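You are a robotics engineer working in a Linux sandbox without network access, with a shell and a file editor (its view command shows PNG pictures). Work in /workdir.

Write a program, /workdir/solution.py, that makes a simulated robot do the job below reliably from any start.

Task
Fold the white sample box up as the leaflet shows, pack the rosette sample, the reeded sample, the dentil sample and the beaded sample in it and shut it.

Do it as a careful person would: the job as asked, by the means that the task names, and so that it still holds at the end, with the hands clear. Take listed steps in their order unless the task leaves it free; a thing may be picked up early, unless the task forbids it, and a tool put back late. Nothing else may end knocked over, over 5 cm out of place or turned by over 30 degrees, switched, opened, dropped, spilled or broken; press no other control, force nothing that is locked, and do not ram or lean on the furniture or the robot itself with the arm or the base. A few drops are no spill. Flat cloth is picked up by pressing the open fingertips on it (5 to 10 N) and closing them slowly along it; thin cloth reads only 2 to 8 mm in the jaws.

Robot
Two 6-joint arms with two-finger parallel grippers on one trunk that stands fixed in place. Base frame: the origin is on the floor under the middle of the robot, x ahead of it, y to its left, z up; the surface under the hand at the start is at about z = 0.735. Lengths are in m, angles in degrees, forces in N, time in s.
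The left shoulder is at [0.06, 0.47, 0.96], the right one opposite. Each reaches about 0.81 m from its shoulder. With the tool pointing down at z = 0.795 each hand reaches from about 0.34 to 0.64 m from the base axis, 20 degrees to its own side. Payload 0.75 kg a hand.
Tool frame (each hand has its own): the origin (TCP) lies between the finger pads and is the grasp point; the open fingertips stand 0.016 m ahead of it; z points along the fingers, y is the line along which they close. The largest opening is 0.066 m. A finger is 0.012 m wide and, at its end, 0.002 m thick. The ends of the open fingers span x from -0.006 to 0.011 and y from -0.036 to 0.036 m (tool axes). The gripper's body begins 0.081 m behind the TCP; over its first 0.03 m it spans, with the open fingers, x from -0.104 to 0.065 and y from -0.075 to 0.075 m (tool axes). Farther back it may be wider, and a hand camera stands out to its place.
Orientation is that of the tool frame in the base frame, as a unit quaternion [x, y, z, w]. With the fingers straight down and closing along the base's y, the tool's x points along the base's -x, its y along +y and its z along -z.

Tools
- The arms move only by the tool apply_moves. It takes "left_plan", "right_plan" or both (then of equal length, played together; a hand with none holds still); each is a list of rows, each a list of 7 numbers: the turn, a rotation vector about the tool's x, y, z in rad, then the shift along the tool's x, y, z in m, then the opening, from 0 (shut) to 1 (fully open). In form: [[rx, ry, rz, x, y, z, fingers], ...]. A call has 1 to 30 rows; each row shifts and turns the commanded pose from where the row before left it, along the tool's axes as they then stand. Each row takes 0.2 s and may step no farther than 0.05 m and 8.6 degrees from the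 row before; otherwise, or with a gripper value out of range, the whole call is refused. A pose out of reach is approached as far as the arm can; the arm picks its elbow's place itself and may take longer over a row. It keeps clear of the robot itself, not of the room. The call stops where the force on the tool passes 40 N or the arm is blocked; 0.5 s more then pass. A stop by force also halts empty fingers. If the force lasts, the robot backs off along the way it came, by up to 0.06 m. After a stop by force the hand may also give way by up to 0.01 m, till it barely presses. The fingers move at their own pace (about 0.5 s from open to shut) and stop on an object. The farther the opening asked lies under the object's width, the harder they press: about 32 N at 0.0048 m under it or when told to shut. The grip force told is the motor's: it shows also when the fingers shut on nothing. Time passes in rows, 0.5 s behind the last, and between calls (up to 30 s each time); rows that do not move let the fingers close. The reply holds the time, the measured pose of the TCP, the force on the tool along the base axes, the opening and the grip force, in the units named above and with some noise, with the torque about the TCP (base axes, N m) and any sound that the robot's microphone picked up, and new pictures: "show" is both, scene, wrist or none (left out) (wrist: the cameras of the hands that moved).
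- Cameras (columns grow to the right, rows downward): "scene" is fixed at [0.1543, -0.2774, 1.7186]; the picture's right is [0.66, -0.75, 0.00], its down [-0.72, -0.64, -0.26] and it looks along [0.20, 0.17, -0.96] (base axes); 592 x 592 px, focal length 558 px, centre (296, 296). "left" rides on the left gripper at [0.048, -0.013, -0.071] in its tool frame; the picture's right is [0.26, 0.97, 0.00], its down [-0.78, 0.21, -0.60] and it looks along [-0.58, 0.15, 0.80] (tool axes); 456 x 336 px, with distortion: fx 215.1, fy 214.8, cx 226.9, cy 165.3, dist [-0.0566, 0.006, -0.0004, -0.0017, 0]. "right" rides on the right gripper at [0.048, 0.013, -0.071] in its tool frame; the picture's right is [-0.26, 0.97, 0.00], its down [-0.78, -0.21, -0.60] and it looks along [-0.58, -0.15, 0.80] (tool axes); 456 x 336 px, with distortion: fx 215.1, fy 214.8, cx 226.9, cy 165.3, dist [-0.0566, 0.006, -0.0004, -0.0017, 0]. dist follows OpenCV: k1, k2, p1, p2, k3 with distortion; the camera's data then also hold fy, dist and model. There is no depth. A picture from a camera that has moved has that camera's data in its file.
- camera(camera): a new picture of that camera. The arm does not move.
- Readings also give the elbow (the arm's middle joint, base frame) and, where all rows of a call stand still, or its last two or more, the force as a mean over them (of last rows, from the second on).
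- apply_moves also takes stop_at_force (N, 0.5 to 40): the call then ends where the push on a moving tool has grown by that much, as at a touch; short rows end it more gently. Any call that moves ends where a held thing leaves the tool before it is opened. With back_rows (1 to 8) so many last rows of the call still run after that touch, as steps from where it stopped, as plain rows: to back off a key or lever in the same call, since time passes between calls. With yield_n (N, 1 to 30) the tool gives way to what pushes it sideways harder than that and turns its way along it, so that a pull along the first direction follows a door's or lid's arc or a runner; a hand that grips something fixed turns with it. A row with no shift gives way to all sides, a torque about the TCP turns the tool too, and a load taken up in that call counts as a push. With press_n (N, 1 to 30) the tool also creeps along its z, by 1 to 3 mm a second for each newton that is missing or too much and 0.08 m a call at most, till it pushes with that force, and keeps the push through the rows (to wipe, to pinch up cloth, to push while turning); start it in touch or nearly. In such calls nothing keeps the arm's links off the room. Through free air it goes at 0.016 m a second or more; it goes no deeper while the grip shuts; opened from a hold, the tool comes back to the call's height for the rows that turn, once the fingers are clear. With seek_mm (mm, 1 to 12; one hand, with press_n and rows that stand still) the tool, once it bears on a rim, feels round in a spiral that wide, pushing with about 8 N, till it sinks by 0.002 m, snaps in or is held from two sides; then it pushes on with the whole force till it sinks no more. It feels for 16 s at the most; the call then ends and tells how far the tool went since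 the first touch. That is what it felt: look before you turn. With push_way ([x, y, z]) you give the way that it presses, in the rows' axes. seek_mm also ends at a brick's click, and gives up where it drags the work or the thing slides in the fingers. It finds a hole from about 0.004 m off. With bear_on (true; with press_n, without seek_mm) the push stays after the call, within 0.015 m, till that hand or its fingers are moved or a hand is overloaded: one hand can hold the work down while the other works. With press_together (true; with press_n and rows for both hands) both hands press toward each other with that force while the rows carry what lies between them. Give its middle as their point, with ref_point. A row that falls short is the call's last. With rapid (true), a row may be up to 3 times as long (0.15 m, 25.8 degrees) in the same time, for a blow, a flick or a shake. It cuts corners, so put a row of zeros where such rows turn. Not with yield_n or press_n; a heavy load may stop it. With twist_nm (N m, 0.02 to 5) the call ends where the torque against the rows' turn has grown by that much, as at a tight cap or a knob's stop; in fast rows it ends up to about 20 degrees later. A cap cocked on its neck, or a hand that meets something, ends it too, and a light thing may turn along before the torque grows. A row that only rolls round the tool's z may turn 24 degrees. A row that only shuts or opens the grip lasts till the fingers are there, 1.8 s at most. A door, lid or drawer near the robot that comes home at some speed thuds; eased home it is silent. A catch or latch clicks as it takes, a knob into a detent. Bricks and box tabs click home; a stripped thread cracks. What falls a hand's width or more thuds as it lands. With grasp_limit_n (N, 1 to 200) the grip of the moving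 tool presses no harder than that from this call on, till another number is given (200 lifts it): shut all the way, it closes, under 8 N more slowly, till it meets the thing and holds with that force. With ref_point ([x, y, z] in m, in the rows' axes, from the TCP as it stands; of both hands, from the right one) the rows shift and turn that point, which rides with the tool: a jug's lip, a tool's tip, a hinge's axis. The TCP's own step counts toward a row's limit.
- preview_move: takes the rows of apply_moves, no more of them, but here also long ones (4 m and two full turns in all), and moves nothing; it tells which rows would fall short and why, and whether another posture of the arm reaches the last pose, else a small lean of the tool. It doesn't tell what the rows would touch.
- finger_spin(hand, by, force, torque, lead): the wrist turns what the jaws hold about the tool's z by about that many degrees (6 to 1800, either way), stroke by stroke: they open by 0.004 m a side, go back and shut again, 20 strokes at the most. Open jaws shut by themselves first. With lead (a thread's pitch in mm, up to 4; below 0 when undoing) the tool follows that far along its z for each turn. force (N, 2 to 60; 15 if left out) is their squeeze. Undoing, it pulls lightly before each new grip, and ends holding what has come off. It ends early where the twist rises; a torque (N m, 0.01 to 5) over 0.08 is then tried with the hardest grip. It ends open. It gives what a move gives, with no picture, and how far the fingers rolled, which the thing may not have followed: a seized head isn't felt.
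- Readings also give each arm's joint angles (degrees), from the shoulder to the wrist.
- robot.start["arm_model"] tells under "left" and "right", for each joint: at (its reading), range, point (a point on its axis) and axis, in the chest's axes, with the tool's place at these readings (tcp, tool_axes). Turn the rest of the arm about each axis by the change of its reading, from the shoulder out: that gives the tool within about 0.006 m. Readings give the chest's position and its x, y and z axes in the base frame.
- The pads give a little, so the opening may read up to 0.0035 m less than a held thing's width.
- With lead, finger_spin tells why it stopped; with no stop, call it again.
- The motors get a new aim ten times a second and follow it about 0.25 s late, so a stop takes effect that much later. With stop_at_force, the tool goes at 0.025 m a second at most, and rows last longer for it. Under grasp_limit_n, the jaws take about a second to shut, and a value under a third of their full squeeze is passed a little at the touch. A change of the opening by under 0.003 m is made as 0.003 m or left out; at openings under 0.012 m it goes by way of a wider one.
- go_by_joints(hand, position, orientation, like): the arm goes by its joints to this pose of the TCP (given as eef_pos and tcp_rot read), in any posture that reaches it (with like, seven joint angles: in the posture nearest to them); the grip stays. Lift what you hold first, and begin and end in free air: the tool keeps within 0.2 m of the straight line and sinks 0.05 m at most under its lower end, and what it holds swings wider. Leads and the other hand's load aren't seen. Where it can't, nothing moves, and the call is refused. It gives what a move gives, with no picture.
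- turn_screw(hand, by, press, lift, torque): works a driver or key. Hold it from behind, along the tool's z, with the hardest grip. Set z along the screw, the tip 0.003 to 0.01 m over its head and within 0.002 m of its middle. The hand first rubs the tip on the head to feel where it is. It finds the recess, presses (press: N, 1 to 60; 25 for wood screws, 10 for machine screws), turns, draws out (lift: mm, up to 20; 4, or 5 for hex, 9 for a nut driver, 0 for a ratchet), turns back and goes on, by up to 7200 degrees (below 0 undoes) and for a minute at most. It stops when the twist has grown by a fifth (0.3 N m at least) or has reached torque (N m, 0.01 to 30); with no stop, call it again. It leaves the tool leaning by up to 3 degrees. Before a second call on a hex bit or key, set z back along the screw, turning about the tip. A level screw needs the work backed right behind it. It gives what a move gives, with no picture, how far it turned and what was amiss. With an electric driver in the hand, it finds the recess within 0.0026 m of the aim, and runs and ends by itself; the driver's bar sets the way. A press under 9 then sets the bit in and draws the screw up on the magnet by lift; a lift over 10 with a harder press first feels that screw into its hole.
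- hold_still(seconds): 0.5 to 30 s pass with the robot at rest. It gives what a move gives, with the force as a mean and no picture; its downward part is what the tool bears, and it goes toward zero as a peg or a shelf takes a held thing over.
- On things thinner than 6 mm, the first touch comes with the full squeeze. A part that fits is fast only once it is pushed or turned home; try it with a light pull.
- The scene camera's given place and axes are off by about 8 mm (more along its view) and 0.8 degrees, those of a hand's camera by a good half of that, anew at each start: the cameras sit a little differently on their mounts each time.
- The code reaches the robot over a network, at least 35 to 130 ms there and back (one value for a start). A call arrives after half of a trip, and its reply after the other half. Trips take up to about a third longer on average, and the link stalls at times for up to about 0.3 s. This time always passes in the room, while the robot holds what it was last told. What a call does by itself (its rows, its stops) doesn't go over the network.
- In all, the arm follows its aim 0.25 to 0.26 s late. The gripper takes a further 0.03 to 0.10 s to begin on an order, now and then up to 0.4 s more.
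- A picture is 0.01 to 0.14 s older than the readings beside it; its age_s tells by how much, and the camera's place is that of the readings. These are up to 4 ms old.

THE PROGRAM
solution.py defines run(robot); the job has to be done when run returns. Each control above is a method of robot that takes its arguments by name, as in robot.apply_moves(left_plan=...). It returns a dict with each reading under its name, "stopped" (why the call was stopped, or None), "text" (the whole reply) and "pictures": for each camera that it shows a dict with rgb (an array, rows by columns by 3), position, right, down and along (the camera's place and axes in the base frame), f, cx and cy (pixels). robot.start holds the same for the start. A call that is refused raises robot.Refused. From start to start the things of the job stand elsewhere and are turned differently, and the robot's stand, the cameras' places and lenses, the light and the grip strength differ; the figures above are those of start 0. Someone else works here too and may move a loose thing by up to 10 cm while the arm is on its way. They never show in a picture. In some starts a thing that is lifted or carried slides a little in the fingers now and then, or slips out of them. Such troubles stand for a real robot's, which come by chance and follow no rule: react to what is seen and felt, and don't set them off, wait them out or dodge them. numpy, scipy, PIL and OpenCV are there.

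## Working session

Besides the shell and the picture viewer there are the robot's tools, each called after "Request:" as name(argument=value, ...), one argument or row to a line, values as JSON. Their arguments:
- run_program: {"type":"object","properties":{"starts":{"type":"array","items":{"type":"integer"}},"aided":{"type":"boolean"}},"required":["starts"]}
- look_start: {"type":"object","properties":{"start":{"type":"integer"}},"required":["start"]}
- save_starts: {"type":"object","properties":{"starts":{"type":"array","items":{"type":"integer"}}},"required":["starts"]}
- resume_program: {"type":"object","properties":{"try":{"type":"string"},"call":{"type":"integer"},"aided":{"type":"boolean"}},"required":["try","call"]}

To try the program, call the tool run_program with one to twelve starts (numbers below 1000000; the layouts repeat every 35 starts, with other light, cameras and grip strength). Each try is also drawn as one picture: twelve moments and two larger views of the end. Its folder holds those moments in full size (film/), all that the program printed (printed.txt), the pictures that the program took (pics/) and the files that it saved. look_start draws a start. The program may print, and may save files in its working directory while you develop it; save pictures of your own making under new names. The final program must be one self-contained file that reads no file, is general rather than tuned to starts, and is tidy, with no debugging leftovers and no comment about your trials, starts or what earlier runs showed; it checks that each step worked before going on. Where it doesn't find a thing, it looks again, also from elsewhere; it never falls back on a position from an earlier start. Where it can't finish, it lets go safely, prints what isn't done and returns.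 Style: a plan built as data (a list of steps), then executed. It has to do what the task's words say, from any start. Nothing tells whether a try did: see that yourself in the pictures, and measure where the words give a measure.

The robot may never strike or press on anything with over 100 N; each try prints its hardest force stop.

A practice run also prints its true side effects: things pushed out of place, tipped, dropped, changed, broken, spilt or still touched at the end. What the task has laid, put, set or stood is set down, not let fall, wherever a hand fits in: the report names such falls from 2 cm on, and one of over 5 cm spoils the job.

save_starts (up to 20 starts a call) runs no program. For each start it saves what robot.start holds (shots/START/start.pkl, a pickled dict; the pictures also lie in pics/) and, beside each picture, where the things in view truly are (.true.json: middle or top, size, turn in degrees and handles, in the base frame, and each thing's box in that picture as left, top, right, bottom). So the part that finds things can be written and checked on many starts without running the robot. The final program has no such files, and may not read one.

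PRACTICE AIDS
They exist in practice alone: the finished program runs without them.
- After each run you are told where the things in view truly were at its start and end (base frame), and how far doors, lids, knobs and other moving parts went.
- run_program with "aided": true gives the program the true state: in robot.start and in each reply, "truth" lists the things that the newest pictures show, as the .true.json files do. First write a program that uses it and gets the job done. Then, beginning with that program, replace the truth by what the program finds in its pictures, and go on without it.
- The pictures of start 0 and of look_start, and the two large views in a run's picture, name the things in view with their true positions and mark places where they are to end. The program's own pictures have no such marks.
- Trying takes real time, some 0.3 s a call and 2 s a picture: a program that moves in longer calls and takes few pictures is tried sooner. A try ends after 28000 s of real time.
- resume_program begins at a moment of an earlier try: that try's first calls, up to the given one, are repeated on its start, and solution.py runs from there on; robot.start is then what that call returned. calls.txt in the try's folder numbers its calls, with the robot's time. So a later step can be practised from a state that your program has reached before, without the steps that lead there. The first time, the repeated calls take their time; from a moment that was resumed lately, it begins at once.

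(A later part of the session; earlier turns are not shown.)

```bash
cd /workdir; cat src/a_base.py
```

```text
"""Fold the white sample box as the leaflet shows, pack the four samples in it and shut it.

Lengths are in metres, angles in degrees (joint vectors in radians), forces in newtons.
The box's own frame has its origin under the middle of its base, u to its right, v toward the lid
and z up. Every hinge's angle is 0 in the flat blank and 90 in the finished box.
"""
import re
from collections import namedtuple
from contextlib import contextmanager, suppress
from dataclasses import dataclass, field, replace

import cv2
import numpy as np
from scipy import ndimage
from scipy.optimize import least_squares
from scipy.spatial import cKDTree
from scipy.spatial.transform import Rotation

TABLE = 0.735
CARD = 0.003
WALL_TOP = 0.0502
WIDEST = 0.066
UP = np.array([0.0, 0.0, 1.0])


class Trouble(Exception):
    """Something did not go as it should; the step may be tried again."""


class Slipped(Trouble):
    """What the jaws held has left them."""


# ---------------------------------------------------------------------------------- geometry

def wrap(angle):
    return (angle + 180) % 360 - 180


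def arrow(angle):
    """Unit vector in a plane."""
    return np.array([np.cos(np.radians(angle)), np.sin(np.radians(angle))])


def heading(azimuth):
    """Level unit vector."""
    return np.append(arrow(azimuth), 0)


def spin(axis, radians):
    """Rotation matrix about a unit axis."""
    x, y, z = axis
    k = np.array([[0, -z, y], [z, 0, -x], [-y, x, 0]])
    return np.eye(3) + np.sin(radians) * k + (1 - np.cos(radians)) * k @ k


def yawed(angle):
    return spin(UP, np.radians(angle))


def rotvec(matrix):
    return Rotation.from_matrix(matrix).as_rotvec()


def turned(vector):
    return Rotation.from_rotvec(vector).as_matrix()


def steps(start, end, count):
    """Even steps from start (left out) to end."""
    return np.linspace(start, end, max(1, int(count)) + 1)[1:]


def tool(jaw, lean=0.0, toward=None):
    """Axes of a tool that points down, closes along azimuth jaw and leans toward an azimuth."""
    toward = jaw if toward is None else toward
    tilt = spin(heading(toward + 90), np.radians(lean))
    return tilt @ yawed(jaw - 90) @ np.diag([-1.0, 1.0, -1.0])


def outer_finger(azimuth):
    """Which finger (+1 or -1) of a leaning() tool stands toward the azimuth."""
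    return 1 if abs(wrap(azimuth - 90)) <= 90 else -1


def leaning(azimuth, lean):
    """Axes of a tool that closes along an azimuth and leans toward it, its bracket ahead."""
    return tool(azimuth if outer_finger(azimuth) > 0 else azimuth + 180, lean, azimuth)


# ------------------------------------------------------------------------------------ motion

JOINTS = [0, 1, 3, 4, 5, 6]                                 # the readings that are real joints
SLACK = np.radians([0.17, 1.03, 0.45, 0.2, 0.3, 0.25])      # lag of each joint from friction
STIFFNESS = np.array([100.0, 140, 200, 40, 80, 20])         # N m per radian
FINGERTIP = np.array([0.0035, 0.0, 0.016])


class Arm:
    """Kinematics of one arm."""

    def __init__(self, start, side):
        model, chest = start["arm_model"][side], np.array(start["chest position"])
        axes = np.array(model["axis"])[JOINTS]
        self.axes = axes / np.linalg.norm(axes, axis=1, keepdims=True)
        self.points = np.array(model["point"])[JOINTS] + chest
        self.rest = np.radians(model["at"])[JOINTS]
        self.limits = np.radians(np.array(model["range"])[JOINTS])
        self.tcp = np.array(model["tcp"]) + chest
        self.tool = Rotation.from_matrix(np.array(model["tool_axes"]).T).as_matrix()

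    def forward(self, joints):
        """Place of the TCP, axes of the tool and the Jacobian."""
        turn, shift, axes, points = np.eye(3), np.zeros(3), [], []
        for axis, point, angle in zip(self.axes, self.points, joints - self.rest):
            axes.append(turn @ axis)
            points.append(turn @ point + shift)
            own = spin(axis, angle)
            shift, turn = shift + turn @ (point - own @ point), turn @ own
        place = turn @ self.tcp + shift
        return place, turn @ self.tool, np.hstack([np.cross(axes, place - points), axes]).T

    def inverse(self, place, axes, joints):
        """Joints near the given ones that reach a pose."""
        for _ in range(40):
            at, frame, jacobian = self.forward(joints)
            error = np.append(place - at, rotvec(axes @ frame.T))
            if np.abs(error).max() < 1e-5:
                return joints
            step = np.linalg.solve(jacobian.T @ jacobian + 1e-6 * np.eye(6), jacobian.T @ error)
            joints = joints + step / max(1, np.abs(step).max() / 0.3)
        raise Trouble("a place is out of reach")

    def margin(self, joints):
        """Degrees left to the nearest joint limit."""
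        return np.degrees(min((joints - self.limits[:, 0]).min(), (self.limits[:, 1] - joints).min()))


@dataclass
class Way:
    """Where a fingertip is to be: that of finger +1 or -1, or with 0 the middle between them."""
    point: np.ndarray
    axes: np.ndarray
    opening: float = 0.0
    finger: int = 0
    force: np.ndarray = field(default_factory=lambda: np.zeros(3))
    rows: int = 0               # rows to get there in; 0 takes as many as the distance asks for
    squeeze: bool = False       # order the jaws shut, though they stand at the opening

    @property
    def tip(self):
        return FINGERTIP + [0, self.finger * self.opening / 2, 0]

    @property
    def tcp(self):
        return self.point - self.axes @ self.tip

    def shifted(self, by, **changes):
        return replace(self, point=self.point + by, **changes)

    def backed(self, distance, **changes):
        """Drawn back along the fingers."""
        return self.shifted(-self.axes[:, 2] * distance, **changes)


class Hand:
    """One arm, moved in true coordinates with its friction, sag and zero errors taken out."""

    def __init__(self, rig, side):
        self.rig, self.side = rig, side
        self.sign = 1 if side == "left" else -1
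        self.arm = Arm(rig.reply, side)
        self.zero = np.zeros(6)         # true joint angles less the read ones
        self.mount = np.zeros(6)        # shift and turn of the camera from its told place
        self.sag, self.sag_count = np.zeros(6), 0
        self.tip, self.order = FINGERTIP, 1.0
        self.parked = False
        self.resync()

    def reading(self, name):
        return self.rig.reply[f"{self.side}_{name}"]

    @property
    def opening(self):
        return self.reading("opening")

    def joints(self):
        """The read joint angles, refined by the finer reading of the TCP."""
        joints = np.radians(self.reading("joint angles"))[JOINTS]
        place, _, jacobian = self.arm.forward(joints)
        linear = jacobian[:3]
        miss = np.array(self.reading("eef_pos")) - place
        return joints + linear.T @ np.linalg.solve(linear @ linear.T + 0.01 * np.eye(3), miss)

    def pose(self, joints):
        return self.arm.forward(joints + self.zero)[:2]

    def fingertip(self, joints=None):
        place, axes = self.pose(self.joints() if joints is None else joints)
        return place + axes @ self.tip

    def aimed(self):
        """The present aim, as a way without force."""
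        place, axes = self.pose(self.aim)
        return Way(place + axes @ FINGERTIP, axes, self.order * WIDEST)

    def resync(self):
        """Take the measured pose as the commanded one, as the robot does at a stop."""
        self.aim = self.joints()
        self.sent = self.arm.forward(self.aim)[:2]
        self.drift, self.extra, self.force = np.zeros(6), np.zeros(6), np.zeros(3)

    def follow(self, place, axes, joints):
        joints = self.arm.inverse(place, axes, joints + self.zero) - self.zero
        if self.arm.margin(joints) < 0:
            raise Trouble("a place lies beyond the joints' limits")
        return joints

    def posture(self, way):
        """Joints that reach a way with the elbow up and the wrist not flipped."""
        reach = way.tcp - self.arm.points[1]
        swing = np.arctan2(reach[1], reach[0])
        roll = np.arctan2(-way.axes[1, 0], -way.axes[0, 0]) - swing
        seed = np.array([-swing * self.sign, 0.5, 1.0, 0, 1.4, roll * self.sign])
        joints = (self.arm.inverse(way.tcp, way.axes, seed) + np.pi) % (2 * np.pi) - np.pi
        if joints[4] < 0:
            joints[3:] = joints[3] + np.pi, -joints[4], joints[5] + np.pi
        return self.follow(way.tcp, way.axes, (joints - self.zero + np.pi) % (2 * np.pi) - np.pi)

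    def margin(self, ways):
        """Degrees left to the joints' limits along a path; negative where it can't be followed."""
        try:
            path = [self.posture(ways[0])]
            for way in ways[1:]:
                path.append(self.follow(way.tcp, way.axes, path[-1]))
        except Trouble:
            return -1.0
        return min(self.arm.margin(joints) for joints in path)

    def rows_to(self, joints, order, force):
        """Rows that bring the joints to an aim and make the fingertip push with a force."""
        self.drift = np.clip(self.drift + (joints - self.aim) / np.radians(0.04), -1, 1)
        self.aim, self.order, self.force, self.parked = joints, order, force, False
        _, axes, jacobian = self.arm.forward(joints)
        torque = jacobian.T @ np.append(force, np.cross(axes @ self.tip, force))
        command = joints + SLACK * self.drift - self.sag + self.extra + torque / STIFFNESS
        (start, frame), self.sent = self.sent, self.arm.forward(command)[:2]
        shift, turn = self.sent[0] - start, rotvec(frame.T @ self.sent[1])
        count = int(max(np.linalg.norm(shift) / 0.049, np.degrees(np.linalg.norm(turn)) / 8.5)) + 1
        return [[*(turn / count).tolist(), *((frame @ turned(turn * i / count)).T @ shift / count).tolist(),
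                 float(np.clip(order, 0, 1))] for i in range(count)]

    def rows_along(self, way, stride=0.02):
        """Rows that take the fingertip straight to a way."""
        self.tip = way.tip
        start, frame = self.fingertip(self.aim), self.pose(self.aim)[1]
        turn, order, force = rotvec(frame.T @ way.axes), self.order, self.force
        count = way.rows or np.ceil(max(np.linalg.norm(way.point - start) / stride,
                                        np.degrees(np.linalg.norm(turn)) / 6))
        rows = []
        for t in steps(0, 1, count):
            axes = frame @ turned(turn * t)
            joints = self.follow(start + (way.point - start) * t - axes @ way.tip, axes, self.aim)
            shut = way.squeeze or not way.opening
            rows += self.rows_to(joints, 0 if shut else order + (way.opening / WIDEST - order) * t,
                                 force + (way.force - force) * t)
        return rows

    def move(self, *ways, stride=0.02, free=False, **options):
        """Go through ways. After a move in free air the arm's sag is measured anew."""
        if free:
            self.extra = np.zeros(6)
        with self.rig.planning(self):
            rows = [row for way in ways for row in self.rows_along(way, stride)]
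        self.rig.play({self: rows}, **options)
        if free:
            self.learn_sag()

    def learn_sag(self):
        error = self.joints() - self.aim
        if self.sag_count < 2 or np.abs(error).max() < np.radians(0.8):
            self.sag_count += 1
            self.sag += error * max(0.3, 1 / self.sag_count)

    def settle(self, within=0.0012, free=True):
        """Nudge the joints till the fingertip is where it should be."""
        for _ in range(3):
            if np.linalg.norm(self.fingertip() - self.fingertip(self.aim)) < within:
                return
            error = self.aim - self.joints()
            off = np.abs(error) > np.radians(0.06)
            if free and np.abs(error).max() < np.radians(0.8):
                self.sag -= error * (off & (np.sign(error) * self.drift > 0.5))
            else:
                self.extra = self.extra + error * off
            self.drift = np.where(off, np.sign(error), self.drift)
            self.rig.play({self: self.rows_to(self.aim, self.order, self.force)})

    def travel(self, way, height=0.11, **options):
        """Draw back to a height over the table, cross over and come down along the fingers."""
        def raised(low):
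            return low.backed(max(0, TABLE + height - low.point[2]) / max(0.5, -low.axes[2, 2]), rows=0)

        self.lift()
        self.extra = np.zeros(6)
        with self.rig.planning(self):
            rows = self.rows_along(raised(self.aimed()), 0.03)
            top, start, order = raised(way), self.aim, self.order
            end = self.posture(top)
            count = max(np.degrees(np.abs(end - start).max()) / 7,
                        np.linalg.norm(top.point - self.fingertip(start)) / 0.035) + 1
            for t in steps(0, 1, count):
                rows += self.rows_to(start + (end - start) * t, order + (way.opening / WIDEST - order) * t,
                                     np.zeros(3))
            rows += self.rows_along(replace(way, rows=0), 0.025)
        self.rig.play({self: rows}, **options)
        self.learn_sag()

    def approach(self, way, over=0.03, **options):
        """Travel to a way near a surface, slowly at the end, and settle there."""
        self.travel(way.shifted(UP * over), **options)
        self.move(way, stride=0.008, free=True)
        self.settle()

    def press(self, point, axes, force):
        """Set the shut fingertips on a point and bear down on it."""
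        way = Way(point, axes, rows=3)
        self.travel(way.shifted(UP * 0.03))
        self.move(way.shifted(UP * 0.006, rows=0), stride=0.008, free=True)
        self.settle(0.002)
        self.move(way, replace(way, force=-UP * force))

    @property
    def pressing(self):
        return self.force[2] < -4

    def lift(self, height=0.02):
        """Come off what the hand bears on, in one row so as not to drag it."""
        if self.pressing:
            way = self.aimed()
            outward = (way.point - self.arm.points[1]) * [1, 1, 0]
            self.move(way.shifted(UP * height + outward / np.linalg.norm(outward) * 0.006, rows=1))

    def park(self, height=0.11):
        if not self.parked:
            self.travel(Way(np.array([0.34, 0.28 * self.sign, TABLE + 0.19]), tool(90), WIDEST), height)
            self.parked = True


class Rig:
    """The link to the robot, with its latest reply."""

    def __init__(self, robot):
        self.robot, self.reply = robot, robot.start
        self.clicks = 0
        self.left, self.right = Hand(self, "left"), Hand(self, "right")

    def other(self, hand):
        return self.right if hand is self.left else self.left

    @contextmanager
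    def planning(self, *hands):
        """Leave the hands as they were if their rows can't be planned."""
        before = [dict(vars(hand)) for hand in hands]
        try:
            yield
        except Trouble:
            for hand, state in zip(hands, before):
                vars(hand).update(state)
            raise

    def take(self, reply):
        self.reply = reply
        self.clicks += sum(line.count("click") for line in re.findall(r"heard:.*", reply["text"]))

    def wait(self, seconds):
        self.take(self.robot.hold_still(seconds=seconds))

    def play(self, plans, **options):
        """Play rows for one hand or both; a stop raises Trouble."""
        total, done = max(len(rows) for rows in plans.values()), 0
        for rows in plans.values():
            rows += [[0.0] * 6 + rows[-1][6:]] * (total - len(rows))
        while done < total:
            part = {f"{hand.side}_plan": rows[done:done + 30] for hand, rows in plans.items()}
            self.take(self.robot.apply_moves(**part, **options))
            done += 30
            if self.reply["stopped"]:
                for hand in (self.left, self.right):
                    hand.resync()
                row = int((re.findall(r"row (\d+)", self.reply["stopped"]) or [1])[0])
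                for hand in plans:
                    hand.order = part[f"{hand.side}_plan"][row - 1][6]
                raise (Slipped if "held thing" in self.reply["stopped"] else Trouble)(self.reply["stopped"])

    def together(self, left_ways, right_ways):
        with self.planning(self.left, self.right):
            plans = {hand: [row for way in ways for row in hand.rows_along(way)]
                     for hand, ways in ((self.left, left_ways), (self.right, right_ways))}
        self.play(plans)
```

```bash
cd /workdir; cat ops.py
```

```text
from m2 import *
def up(z): return np.array([0,0,z])
def az(a): return np.array([np.cos(np.radians(a)),np.sin(np.radians(a)),0])
def wrap(a): return (a+180)%360-180
def both(b,wl,wr,**kw):
    rl,rr=b.L.plan(wl),b.R.plan(wr)
    for r,o in ((rl,rr),(rr,rl)):
        while len(r)<len(o): r.append([0,0,0,0,0,0,r[-1][6]])
    while rl:
        b.call(left_plan=rl[:30],right_plan=rr[:30],**kw); rl,rr=rl[30:],rr[30:]
        if b.o['stopped']: b.L.sync(); b.R.sync(); b.keep(); return False
    b.keep(); return True
def facing(jaw,lean=0,toward=None,out=0):
    "of the two ways round, the one whose bracket (-x) points nearest to azimuth out; sign tells which finger is toward jaw"
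    t=jaw if toward is None else toward
    if abs(wrap(jaw-90-out))<=90: return aim(jaw,lean,t),1
    return aim(jaw+180,lean,t),-1
def press(H,P,A,F):
    H.travel(W(P+up(.03),A)); H.go(W(P+up(.006),A),step=.008,free=True)
    H.go(W(P,A,n=3),W(P,A,F=(0,0,-F),n=3)); H.rep('press')
def lift(H,z=.03):
    p,Rm=H.want(); w=W(p+Rm@H.tip+up(z),Rm,n=3); w.tip=H.tip; d=(p-H.arm.pt[1])*[1,1,0]; w.p=p+up(z)+(d/np.linalg.norm(d)*.006 if H.F.any() else 0); w.g=H.g; w.n=1; H.ex=H.ex*0; H.go(w); H.rep('lift')
def park(H): H.travel(W([.34,.27*H.sg,.93],aim(90),.066))
def drag(H,P,Q,A,F=6):
    press(H,P,A,F); H.go(W(Q,A,F=(0,0,-F)),step=.012); H.rep('drag'); lift(H)
class Fr:
    def __init__(s,b):
        s.c,s.R=boxpose(b.T); s.yaw=np.degrees(np.arctan2(s.R[1,0],s.R[0,0]))
    def __call__(s,u,v,z=0): return s.c+s.R@[u,v,z]
def turn(b,mid,yaw):
    f=Fr(b); m=f(0,.058,.003); d=wrap(yaw-f.yaw); mid=np.r_[mid,m[2]]; r=.085
    A=[aim(90,20,110),aim(90,20,-110)]
    for H,a in zip((b.L,b.R),A): press(H,m+H.sg*r*az(90-d/2),a,6)
    n=int(max(abs(d)/5,np.linalg.norm(mid-m)/.008,2))
    ws=[[W(m+(mid-m)*t+H.sg*r*az(90-d/2+d*t),a,F=(0,0,-6),n=1) for t in np.arange(1,n+1)/n] for H,a in zip((b.L,b.R),A)]
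    both(b,*ws); b.L.rep('turn'); b.R.rep('turn')
    lift(b.L); lift(b.R)
    if b.o['time_s']==0: b.T['box'].update(centre=[*(mid-.058*az(yaw+90))[:2],.736],yaw=yaw)
def pinch(b,H,name,E,n,Lf,tilt=38,G=14,F=10,out=0):
    f=Fr(b); E=f(*E); n=n+f.yaw; N=az(n)
    A=lambda t:facing(n,t,out=out)[0]; s=facing(n,out=out)[1]
    op=Lf+.014; P=E-N*(Lf+.008)+up(.003); t0=np.degrees(.0021/op)
    H.travel(W(P+up(.03),A(t0),op,-s),grasp_limit_n=G); H.go(W(P+up(.005),A(t0),op,-s),step=.008,free=True); H.settle(); H.rep('over')
    H.go(W(P,A(t0),op,-s,n=3),W(P,A(t0),op,-s,F=(0,0,-4),n=2)); H.rep('on'); b.log(' z',(np.array([H.at(-s)[2],H.at(s)[2]])-TZ)*1e3)
    op=Lf+.002; P=P+N*.006
    H.go(W(P,A(t0),op,-s,F=(0,0,-4),n=4)); H.rep('closed'); b.log(' z',(np.array([H.at(-s)[2],H.at(s)[2]])-TZ)*1e3)
    H.go(W(P,A(t0),op,-s,F=(0,0,-F),n=2)); H.go(W(P,A(t0),op,-s,F=(0,0,-F),n=4,g=0)); H.rep('squeeze'); b.log(' z',(np.array([H.at(-s)[2],H.at(s)[2]])-TZ)*1e3)
    for t in (-6,-16,-27,-tilt):
        H.go(W(P,A(t),op,-s,F=(0,0,-F),g=0),ang=3); H.rep(t)
    H.go(W(P,A(-tilt),op,-s,g=0,n=2)); H.g=H.op()/.066
    H.go(W(P,A(-tilt),op+.006,-s,n=1))
    H.go(W(P+up(.003),A(-tilt),op+.006,-s,n=2),W(P+up(.03)-N*.015,A(-tilt+10),op+.006,-s,n=3)); H.rep('free')
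def sweep(b,H,f,hinge,n,r,a0,a1,lean,toward,op=.03,Fn=2.5,z0=.004,wait=12):
    h=f(*hinge,.0015); N=az(n+f.yaw); A,s=facing(toward,lean)
    def P(a,r=r,d=.0015): a=np.radians(a); return h+N*(r*np.cos(a)+d*np.sin(a))+up(r*np.sin(a)-d*np.cos(a))
    def Fv(a): a=np.radians(a); return Fn*(-N*np.sin(a)+up(np.cos(a)))
    S=h+N*(r+.022)+up(z0-.0015)
    H.travel(W(S+up(.03),A,op,s)); H.go(W(S+up(.004),A,op,s),step=.008,free=True); H.settle(.0015); H.rep('start')
    H.go(W(h+N*(r+.002)+up(z0),A,op,s,n=4)); H.rep('under')
    for aa in np.array_split(np.linspace(a0,a1,int((a1-a0)/8)+1),4):
        H.go(*[W(P(a),A,op,s,F=Fv(a),n=1) for a in aa]); H.rep('%.0f'%aa[-1])
    H.settle(.0015,free=False); H.rep('end'); b.wait(wait)
    H.ex=H.ex*0; H.go(*[W(P(a),A,op,s,n=1) for a in np.linspace(a1,a1*.5,8)[1:]]); H.rep('back')
    a=a1*.5; H.go(W(P(a,r+.03),A,op,s,n=3),W(P(a,r+.03)+up(.02),A,op,s,n=1))
def hold(b,H,u,v,to=None,F=9,lean=28):
    f=Fr(b); A=facing(95*H.sg,lean)[0]; P=f(u,v,.003)
    press(H,P,A,F if to is None else 5)
    if to is not None:
        P=P+np.r_[to,TZ]-f.c; H.go(W(P,A,F=(0,0,-5)),step=.012); P=H.at(); P[2]=TZ+.003
        H.go(W(P,A,F=(0,0,-F),n=3)); H.rep('slid')
        if b.o['time_s']==0: b.T['box']['centre']=[*to,.736]


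def feasible(H,ws):
    "margin (deg) to the joint limits along the waypoints"
    try:
        q=H.solve(ws[0]); m=9
        for w in ws: q=H.ik(w.p,w.R,q); m=min(m,(q-H.arm.lim[:,0]).min(),(H.arm.lim[:,1]-q).min())
        return np.degrees(m)
    except Exception: return -1
def carry(b,H,su,v,*goals,z=.028):
    f=Fr(b); G=np.array([su*.0925,v,z]); K=[np.r_[f.c[:2],f.yaw]]
    for g in goals:
        g=np.array(g,float); g[2]=K[-1][2]+wrap(g[2]-K[-1][2]); d=g-K[-1]; n=int(max(2,abs(d[2])/5,np.linalg.norm(d[:2])/.012)); k=K[-1]
        K+=[k+d*t for t in np.arange(1,n+1)/n]
    at=lambda k:np.r_[k[:2],TZ]+Rz(k[2])@G; P0,P1=at(K[0]),at(K[-1]); yaw=K[-1][2]
    path=lambda j:[W(at(k),aim(k[2]+j),n=1) for k in K]
    j=max((0,180),key=lambda j:min(20,feasible(H,path(j)))-abs(wrap((f.yaw+yaw)/2+j-90))/100); A=aim(f.yaw+j)
    H.travel(W(P0+up(.035),A,.03),grasp_limit_n=10); H.go(W(P0,A,.03),step=.012,free=True); H.settle(.0015)
    H.go(W(P0,A,n=1)); H.rep('grip'); H.go(*path(j)[1:]); H.settle(.0015,free=False); H.rep('carried')
    A=aim(yaw+j); H.ex*=0; H.go(W(P1,A,.016,n=2),W(P1+up(.04),A,.016,n=2))
    if b.o['time_s']==0: b.T['box'].update(centre=[*K[-1][:2],.736],yaw=yaw)
def ear(b,H,su,sv,r=.036,z=.031,top=146,wait=12):
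    f=Fr(b); h=f(su*.0916,sv*.068,z); D=lambda e:f.yaw+sv*90+su*sv*e
    w=lambda e,j,op=0,dz=0,n=None:W(h+az(D(e))*r+up(dz),aim(D(e)+j),op,n=n)
    j=max((-90,90),key=lambda j:min(20,feasible(H,[w(e,j) for e in range(-10,top+1,12)]))-j/90)
    H.travel(w(-10,j,.04,.035),grasp_limit_n=8); H.go(w(-10,j,.04),step=.012,free=True); H.settle(.0015)
    H.go(w(-10,j,n=1)); H.rep('grip')
    for ee in np.array_split(np.linspace(-10,top,21)[1:],3): H.go(*[w(e,j,n=1) for e in ee]); H.rep('%.0f'%ee[-1])
    b.wait(wait); H.go(*[w(e,j,n=1) for e in np.linspace(top,.6*top,9)[1:]]); H.rep('back')
    H.go(w(.6*top,j,.016,n=2),w(.6*top,j,.016,.04,n=2)); H.rep('free')
def d2(a): return np.array([np.cos(np.radians(a)),np.sin(np.radians(a))])
def chain(a0,curl,r):
    "outer-face points (s,z): on the front wall, on the inner wall; inner wall's direction"
    p0=180-a0; c1=min(90,max(0,curl-18)*.5*(1+max(0,curl-120)/540)); p2=p0-curl
    H0=np.array([0,.0015]); H2=H0+.0472*d2(p0)+.0065*d2(p0-c1)
    return H2+r*d2(p2)+.0015*d2(p2+90),p2
def roll(b,H,u=.0,r=.030,lam=45):
    f=Fr(b); toward=f.yaw-90; s=facing(toward,lam)[1]; A=lambda l:facing(toward,l)[0]
    X=lambda p:f(u,-.0715+p[0],p[1])
    def w(a0,curl,F=0):
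        U,p2=chain(a0,curl,r); l=lam; op=0
        if p2>72+lam: U=chain(a0,curl,.045)[0]-(.045-r)*d2(72+lam)
        U=U+.002*d2(l+180)*np.clip(p2/90,0,1); U[1]=max(U[1],.004)
        if p2<70:
            n=d2(270-a0); Lw=np.array([0,.0015])+.024*d2(180-a0)+.0015*n
            l=min(lam,np.degrees(np.arctan2(*(U-Lw)[::-1]))); l=max(0,l)
            op=min((U-Lw)@n/(d2(l)@n),(70-p2)*.001)
        x=W(X(U),A(l),op,-s,F=-F*(f.R@np.r_[0,d2(p2+90)]),n=1); x.l=l; x.op=op; return x
    E=chain(0,18,.045)[0]; S=X([E[0]-.012,.004])
    H.travel(W(S+up(.03),A(lam)),grasp_limit_n=30); H.go(W(S+up(.003),A(lam)),step=.008,free=True); H.settle(.0015); H.rep('start')
    K=np.array([(0,18),(12,30),(30,50),(55,80),(70,98),(90,105),(90,135),(90,160),(90,178)])
    H.go(W(X([E[0]+.005,.004]),A(lam),n=4)); H.rep('under')
    for i,(k0,k1) in enumerate(zip(K,K[1:])):
        ws=[w(*(k0+(k1-k0)*t),F=2) for t in np.arange(1,13)/12]; H.go(*ws); H.rep('%s l%.0f op%.3f'%(k1,ws[-1].l,ws[-1].op))
    x=w(90,180); x.g=0; x.n=3; H.go(x); H.rep('squeeze'); b.wait(4); H.rep('held')
    P=X([.00325,.022]); H.go(W(P,A(0),.03,n=3),W(P+up(.05),A(0),.03,n=3)); H.rep('free')

def lidpt(a,c,r,d=0):
    "point (v,z) at r along the lid and d off its inner face"
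    return np.array([.0717,.0015])+.0467*d2(a)+r*d2(a+c)+d*d2(a+c+90)
def prelift(b,H,u=0,top=52,wait=6):
    f=Fr(b); to=f.yaw+90
    def w(t,op=0,back=0,n=1):
        lean=27-t; P=lidpt(t*.8,t*.2,.1336)+(.024+back)*d2(90-lean); return W(f(u,*P),facing(to,lean)[0],op,n=n)
    H.travel(w(0,.035,.04,None),grasp_limit_n=10); H.go(w(0,.035,n=3),free=True); H.settle(.0015); H.go(w(0)); H.rep('grip')
    for tt in np.array_split(np.arange(3,top+1,2.5),2): H.go(*[w(t) for t in tt]); H.rep('%.0f'%tt[-1])
    b.wait(wait); H.go(*[w(t) for t in np.arange(top,17,-5)]); H.rep('down')
    H.go(w(20,.02,n=1)); H.go(w(20,.02,.04,n=3)); H.rep('free')
def lidsweep(b,H,f,K,r=.115,u=0,step=4,F=1.5):
    "K: (back wall, lid, lean)"
    def w(a,c,l,off=0):
        back=108-l; U=lidpt(a,c,r,-.0035)
        if a+c<back: U=lidpt(a,c,.135,-.0035)-(.135-r)*d2(back)
        return W(f(u,*(U-off*d2(a+c+90))),facing(f.yaw+90,l)[0],F=F*(off==0)*(f.R@np.r_[0,d2(a+c+90)]),n=1)
    K=np.array(K,float)
    for k0,k1 in zip(K,K[1:]):
        n=int(max(2,abs(k1[:2].sum()-k0[:2].sum())/step)); H.go(*[w(*(k0+(k1-k0)*t)) for t in np.arange(1,n+1)/n]); H.rep(str(k1))
    return w
def lidstart(b,H,f,a,c,l,r=.115):
    U=lidpt(a,c,.135,-.0035)-(.135-r)*d2(108-l); A=facing(f.yaw+90,l)[0]
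    H.travel(W(f(0,U[0]+.06,U[1]),A)); H.go(W(f(0,*U),A),step=.012,free=True); H.rep('start')
def flappt(a,c,p,r=.025,d=-.0035): return lidpt(a,c,.1336)+r*d2(a+c+p)+d*d2(a+c+p+90)
def close(b,L,Rr,f,a0=38,r=.05):
    s=facing(f.yaw+90)[1]
    def w(a,c,F=2,off=0):
        p=a+c; l=np.interp(p,[50,100,125],[62,52,45]); U=lidpt(a,c,r,-.0015-off)+.002*d2(-l)*np.clip((170-p)/80,0,1); op=0
        if p>118: l=min(l,np.degrees(np.arctan2(U[1]-.032,.0742-U[0]))); op=min((.0742-U[0])/np.cos(np.radians(l)),(p-118)*.0022)
        return W(f(0,*U),facing(f.yaw+90,l)[0],op,-s,F=F*(f.R@np.r_[0,d2(p+90)]),n=1)
    def path(*K,step=2.5,**k):
        K=np.array(K,float); return [w(*(k0+(k1-k0)*t),**k) for k0,k1 in zip(K,K[1:]) for n in [int(abs(k1.sum()-k0.sum())/step)] for t in np.arange(1,n+1)/n]
    x=w(a0,0,0,.006); x.n=None; y=W(x.p,x.R); y.p=x.p+f.R@[0,.07,0]
    L.travel(y,grasp_limit_n=200); L.go(x,step=.012,free=True); L.settle(.002); L.rep('start')
    for K in (((a0,0),(70,4)),((70,4),(89,15)),((89,15),(89,40)),((89,40),(89,62))): L.go(*path(*K)); L.rep(str(K[1]))
    A=facing(f.yaw-90,22)[0]; T=lambda v,z,**k:W(f(0,v,z),A,**k)
    lift(Rr,.01); Rr.go(W(f(0,-.10,.066),facing(f.yaw-90,45)[0],n=3),T(-.10,.085,n=4),T(-.086,.08,n=2),free=True); Rr.settle(.0015); Rr.rep('ready')
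    Rr.go(T(-.078,.075,n=2),T(-.058,.058,F=f.R@[0,2.5,-.5],n=8)); Rr.rep('tucked'); L.rep('tucked')
    for ts in np.array_split(np.linspace(0,1,13)[1:],3):
        both(b,[w(89,62+18*t,F=2+3*t) for t in ts],[T(-.058,.058-.005*t,F=f.R@[0,3,0],n=1) for t in ts]); L.rep('in'); Rr.rep('in')
    Rr.go(T(-.075,.06,n=4),T(-.12,.10,n=3)); Rr.rep('away')
    L.go(*path((89,80),(90,89),step=1,F=4)); L.rep('down'); b.wait(12); x=w(90,89,0,.004); x.p+=f.R@[0,.004,0]; x.n=2; L.go(x)
    lift(L,.05); b.wait(20); L.rep('rest'); b.look('scene')

def ang(b,n,d=0): return b.T[n]['now'] if n in b.T else d
def frame(z,y): z=z/np.linalg.norm(z); return np.c_[np.cross(y,z),y,z]
def raise_(b,H,u=0,wait=10):
    f=Fr(b)
    def w(a,c,p,l,d,F=1.5):
        back=108-l; e=a+c+p
        U=flappt(a,c,p,.038-d,-.0035) if e>back else flappt(a,c,p,.038,-.0035)-d*d2(back)
        U[1]=max(U[1],.004)
        return W(f(u,*U),facing(f.yaw+90,l)[0],F=F*(f.R@np.r_[0,d2(a+c+90)]),n=1)
    A=facing(f.yaw+90,45)[0]; S=f(u,.302,.004)
    H.travel(W(S+up(.03),A),grasp_limit_n=30); H.go(W(S+up(.003),A),step=.008,free=True); H.settle(.0015); H.rep('start')
    H.go(W(f(u,.285,.004),A,n=4)); H.rep('under')
    K=np.array([(0,0,18,45,.006),(2,2,22,45,.014),(8,5,24,55,.024),(20,7,24,62,.026),(50,8,22,62,.024),(88,9,22,55,.022)])
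    for k0,k1 in zip(K,K[1:]):
        n=int(max(5,(k1-k0)[:2].sum()/2)); H.go(*[w(*(k0+(k1-k0)*t)) for t in np.arange(1,n+1)/n]); H.rep(str(k1))
    b.wait(wait); k0,k1=K[-1],np.array([35,0,18,62,.02]); H.go(*[w(*(k0+(k1-k0)*t),F=0) for t in np.arange(1,17)/16]); H.rep('down')
def airwing(b,H,su,r=.037,v=.221,top=162,cant=8,wait=12):
    f=Fr(b); a=ang(b,'back wall',43); c=0; V=f.R@np.r_[0,d2(a+c)]; N=f.R@np.r_[0,d2(a+c+90)]; U=f.R[:,0]*su
    h=f(su*.087,*lidpt(a,c,v-.1184))
    def w(e,j,op=0,back=0,n=1):
        D=U*d2(e)[0]+N*d2(e)[1]; Y=-U*d2(e)[1]+N*d2(e)[0]; Z=-(V*d2(cant)[0]+D*d2(cant)[1])
        return W(h+D*r-Z*back,frame(Z,Y*j),op,n=n)
    m={j:feasible(H,[w(e,j) for e in range(0,top+1,11)]) for j in(1,-1)}; j=max(m,key=m.get); b.log(m)
    H.travel(w(0,j,.04,.04,None),z=.93,grasp_limit_n=30); H.go(w(0,j,.04,n=4),free=True); H.settle(.0015)
    H.go(w(0,j)); H.rep('grip')
    for ee in np.array_split(np.linspace(0,top,27)[1:],4): H.go(*[w(e,j) for e in ee]); H.rep('%.0f'%ee[-1])
    b.wait(wait); H.go(*[w(e,j) for e in np.linspace(top,.6*top,9)[1:]]); H.rep('back')
    H.go(w(.6*top,j,.016,n=2)); H.go(w(.6*top,j,.016,.05,n=3)); H.rep('free')
def airflap(b,H,top=102,drop=14,wait=8,u=0):
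    f=Fr(b); a0=ang(b,'back wall',43); p0=ang(b,'lid flap',18)
    def w(p,op=0,back=0,n=1):
        a=a0-drop*np.clip((p-p0)/(top-p0),0,1)
        return W(f(u,*flappt(a,0,p,.024+back,0)),facing(f.yaw+90,90-a-p)[0],op,n=n)
    b.log(feasible(H,[w(p) for p in np.linspace(p0,top,8)]))
    H.travel(w(p0,.04,.04,None),z=.95,grasp_limit_n=10); H.go(w(p0,.04,n=4),free=True); H.settle(.0015); H.go(w(p0)); H.rep('grip')
    for pp in np.array_split(np.linspace(p0,top,21)[1:],3): H.go(*[w(p) for p in pp]); H.rep('%.0f'%pp[-1])
    b.wait(wait); H.go(*[w(p) for p in np.linspace(top,.6*top,9)[1:]]); H.rep('back')
    H.go(w(.6*top,.02,n=2)); H.go(w(.6*top,.02,.05,n=3)); H.rep('free')
def close2(b,L,Rr,r=.05,rt=.022,pt=108):
    f=Fr(b); s=facing(f.yaw+90)[1]; a0=ang(b,'back wall',31)-3
    def w(a,c,F=2,off=0):
        p=a+c; l=np.interp(p,[25,50,100,125],[66,62,52,45]); U=lidpt(a,c,r,-.0015-off)+.002*d2(-l)*np.clip((170-p)/80,0,1); op=0
        if p<108-l: U=lidpt(a,c,.135,-.0035-off)-(.135-r)*d2(108-l)
        if p>118: l=min(l,np.degrees(np.arctan2(U[1]-.032,.0742-U[0]))); op=min((.0742-U[0])/np.cos(np.radians(l)),(p-118)*.0022)
        return W(f(0,*U),facing(f.yaw+90,l)[0],op,-s,F=F*(f.R@np.r_[0,d2(p+90)]),n=1)
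    def path(*K,step=2.5,**k):
        K=np.array(K,float); return [w(*(k0+(k1-k0)*t),**k) for k0,k1 in zip(K,K[1:]) for n in [int(abs(k1.sum()-k0.sum())/step)] for t in np.arange(1,n+1)/n]
    lidstart(b,L,f,a0,0,60); L.settle(.002); lidsweep(b,L,f,[(a0,0,60),(55,3,62)],step=2)
    x=w(55,3); x.n=6; L.go(x,grasp_limit_n=200); L.rep('slid')
    for K in (((55,3),(70,4)),((70,4),(89,15)),((89,15),(89,40)),((89,40),(89,62))): L.go(*path(*K)); L.rep(str(K[1]))
    lift(Rr,.01); A=facing(f.yaw-90,45)[0]; Rr.go(W(f(0,-.11,.066),A,n=3),W(f(0,-.12,.10),A,n=3),free=True); b.look('right'); Rr.rep('look')
    f=Fr(b); c0=ang(b,'lid',60); p0=ang(b,'lid flap',59)
    T=lambda c,p,F=3,d=-.0035:W(f(0,*flappt(90,c,p,rt,d)),A,F=F*(f.R@np.r_[0,d2(c-90)]),n=1)
    x=T(c0,p0,0,-.012); x.n=4; Rr.go(x,free=True); Rr.settle(.0015); Rr.rep('ready')
    Rr.go(T(c0,p0,0,-.008),T(c0,p0,1))
    for pp in np.array_split(np.linspace(p0,pt,10)[1:],2): Rr.go(*[T(c0,p) for p in pp]); Rr.rep('%.0f'%pp[-1])
    L.rep('tucked')
    for ts in np.array_split(np.linspace(0,1,9)[1:],2):
        both(b,[w(89,62+15*t,F=2) for t in ts],[T(c0+(76.5-c0)*t,pt-3*t) for t in ts]); L.rep('in'); Rr.rep('in')
    x=T(76.5,pt-3,0); both(b,[w(89,77+5*t,F=3) for t in (.3,.6,1)],[x]); L.rep('in2')
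    Rr.go(W(f(0,-.075,.058),A,n=3),W(f(0,-.12,.09),A,n=3)); Rr.rep('away')
    L.go(*path((89,82),(90,89),step=1,F=4)); L.rep('down'); b.wait(12); x=w(90,89,0,.004); x.p+=f.R@[0,.004,0]; x.n=2; L.go(x)
    lift(L,.05); b.wait(20); L.rep('rest'); b.look('scene')
```

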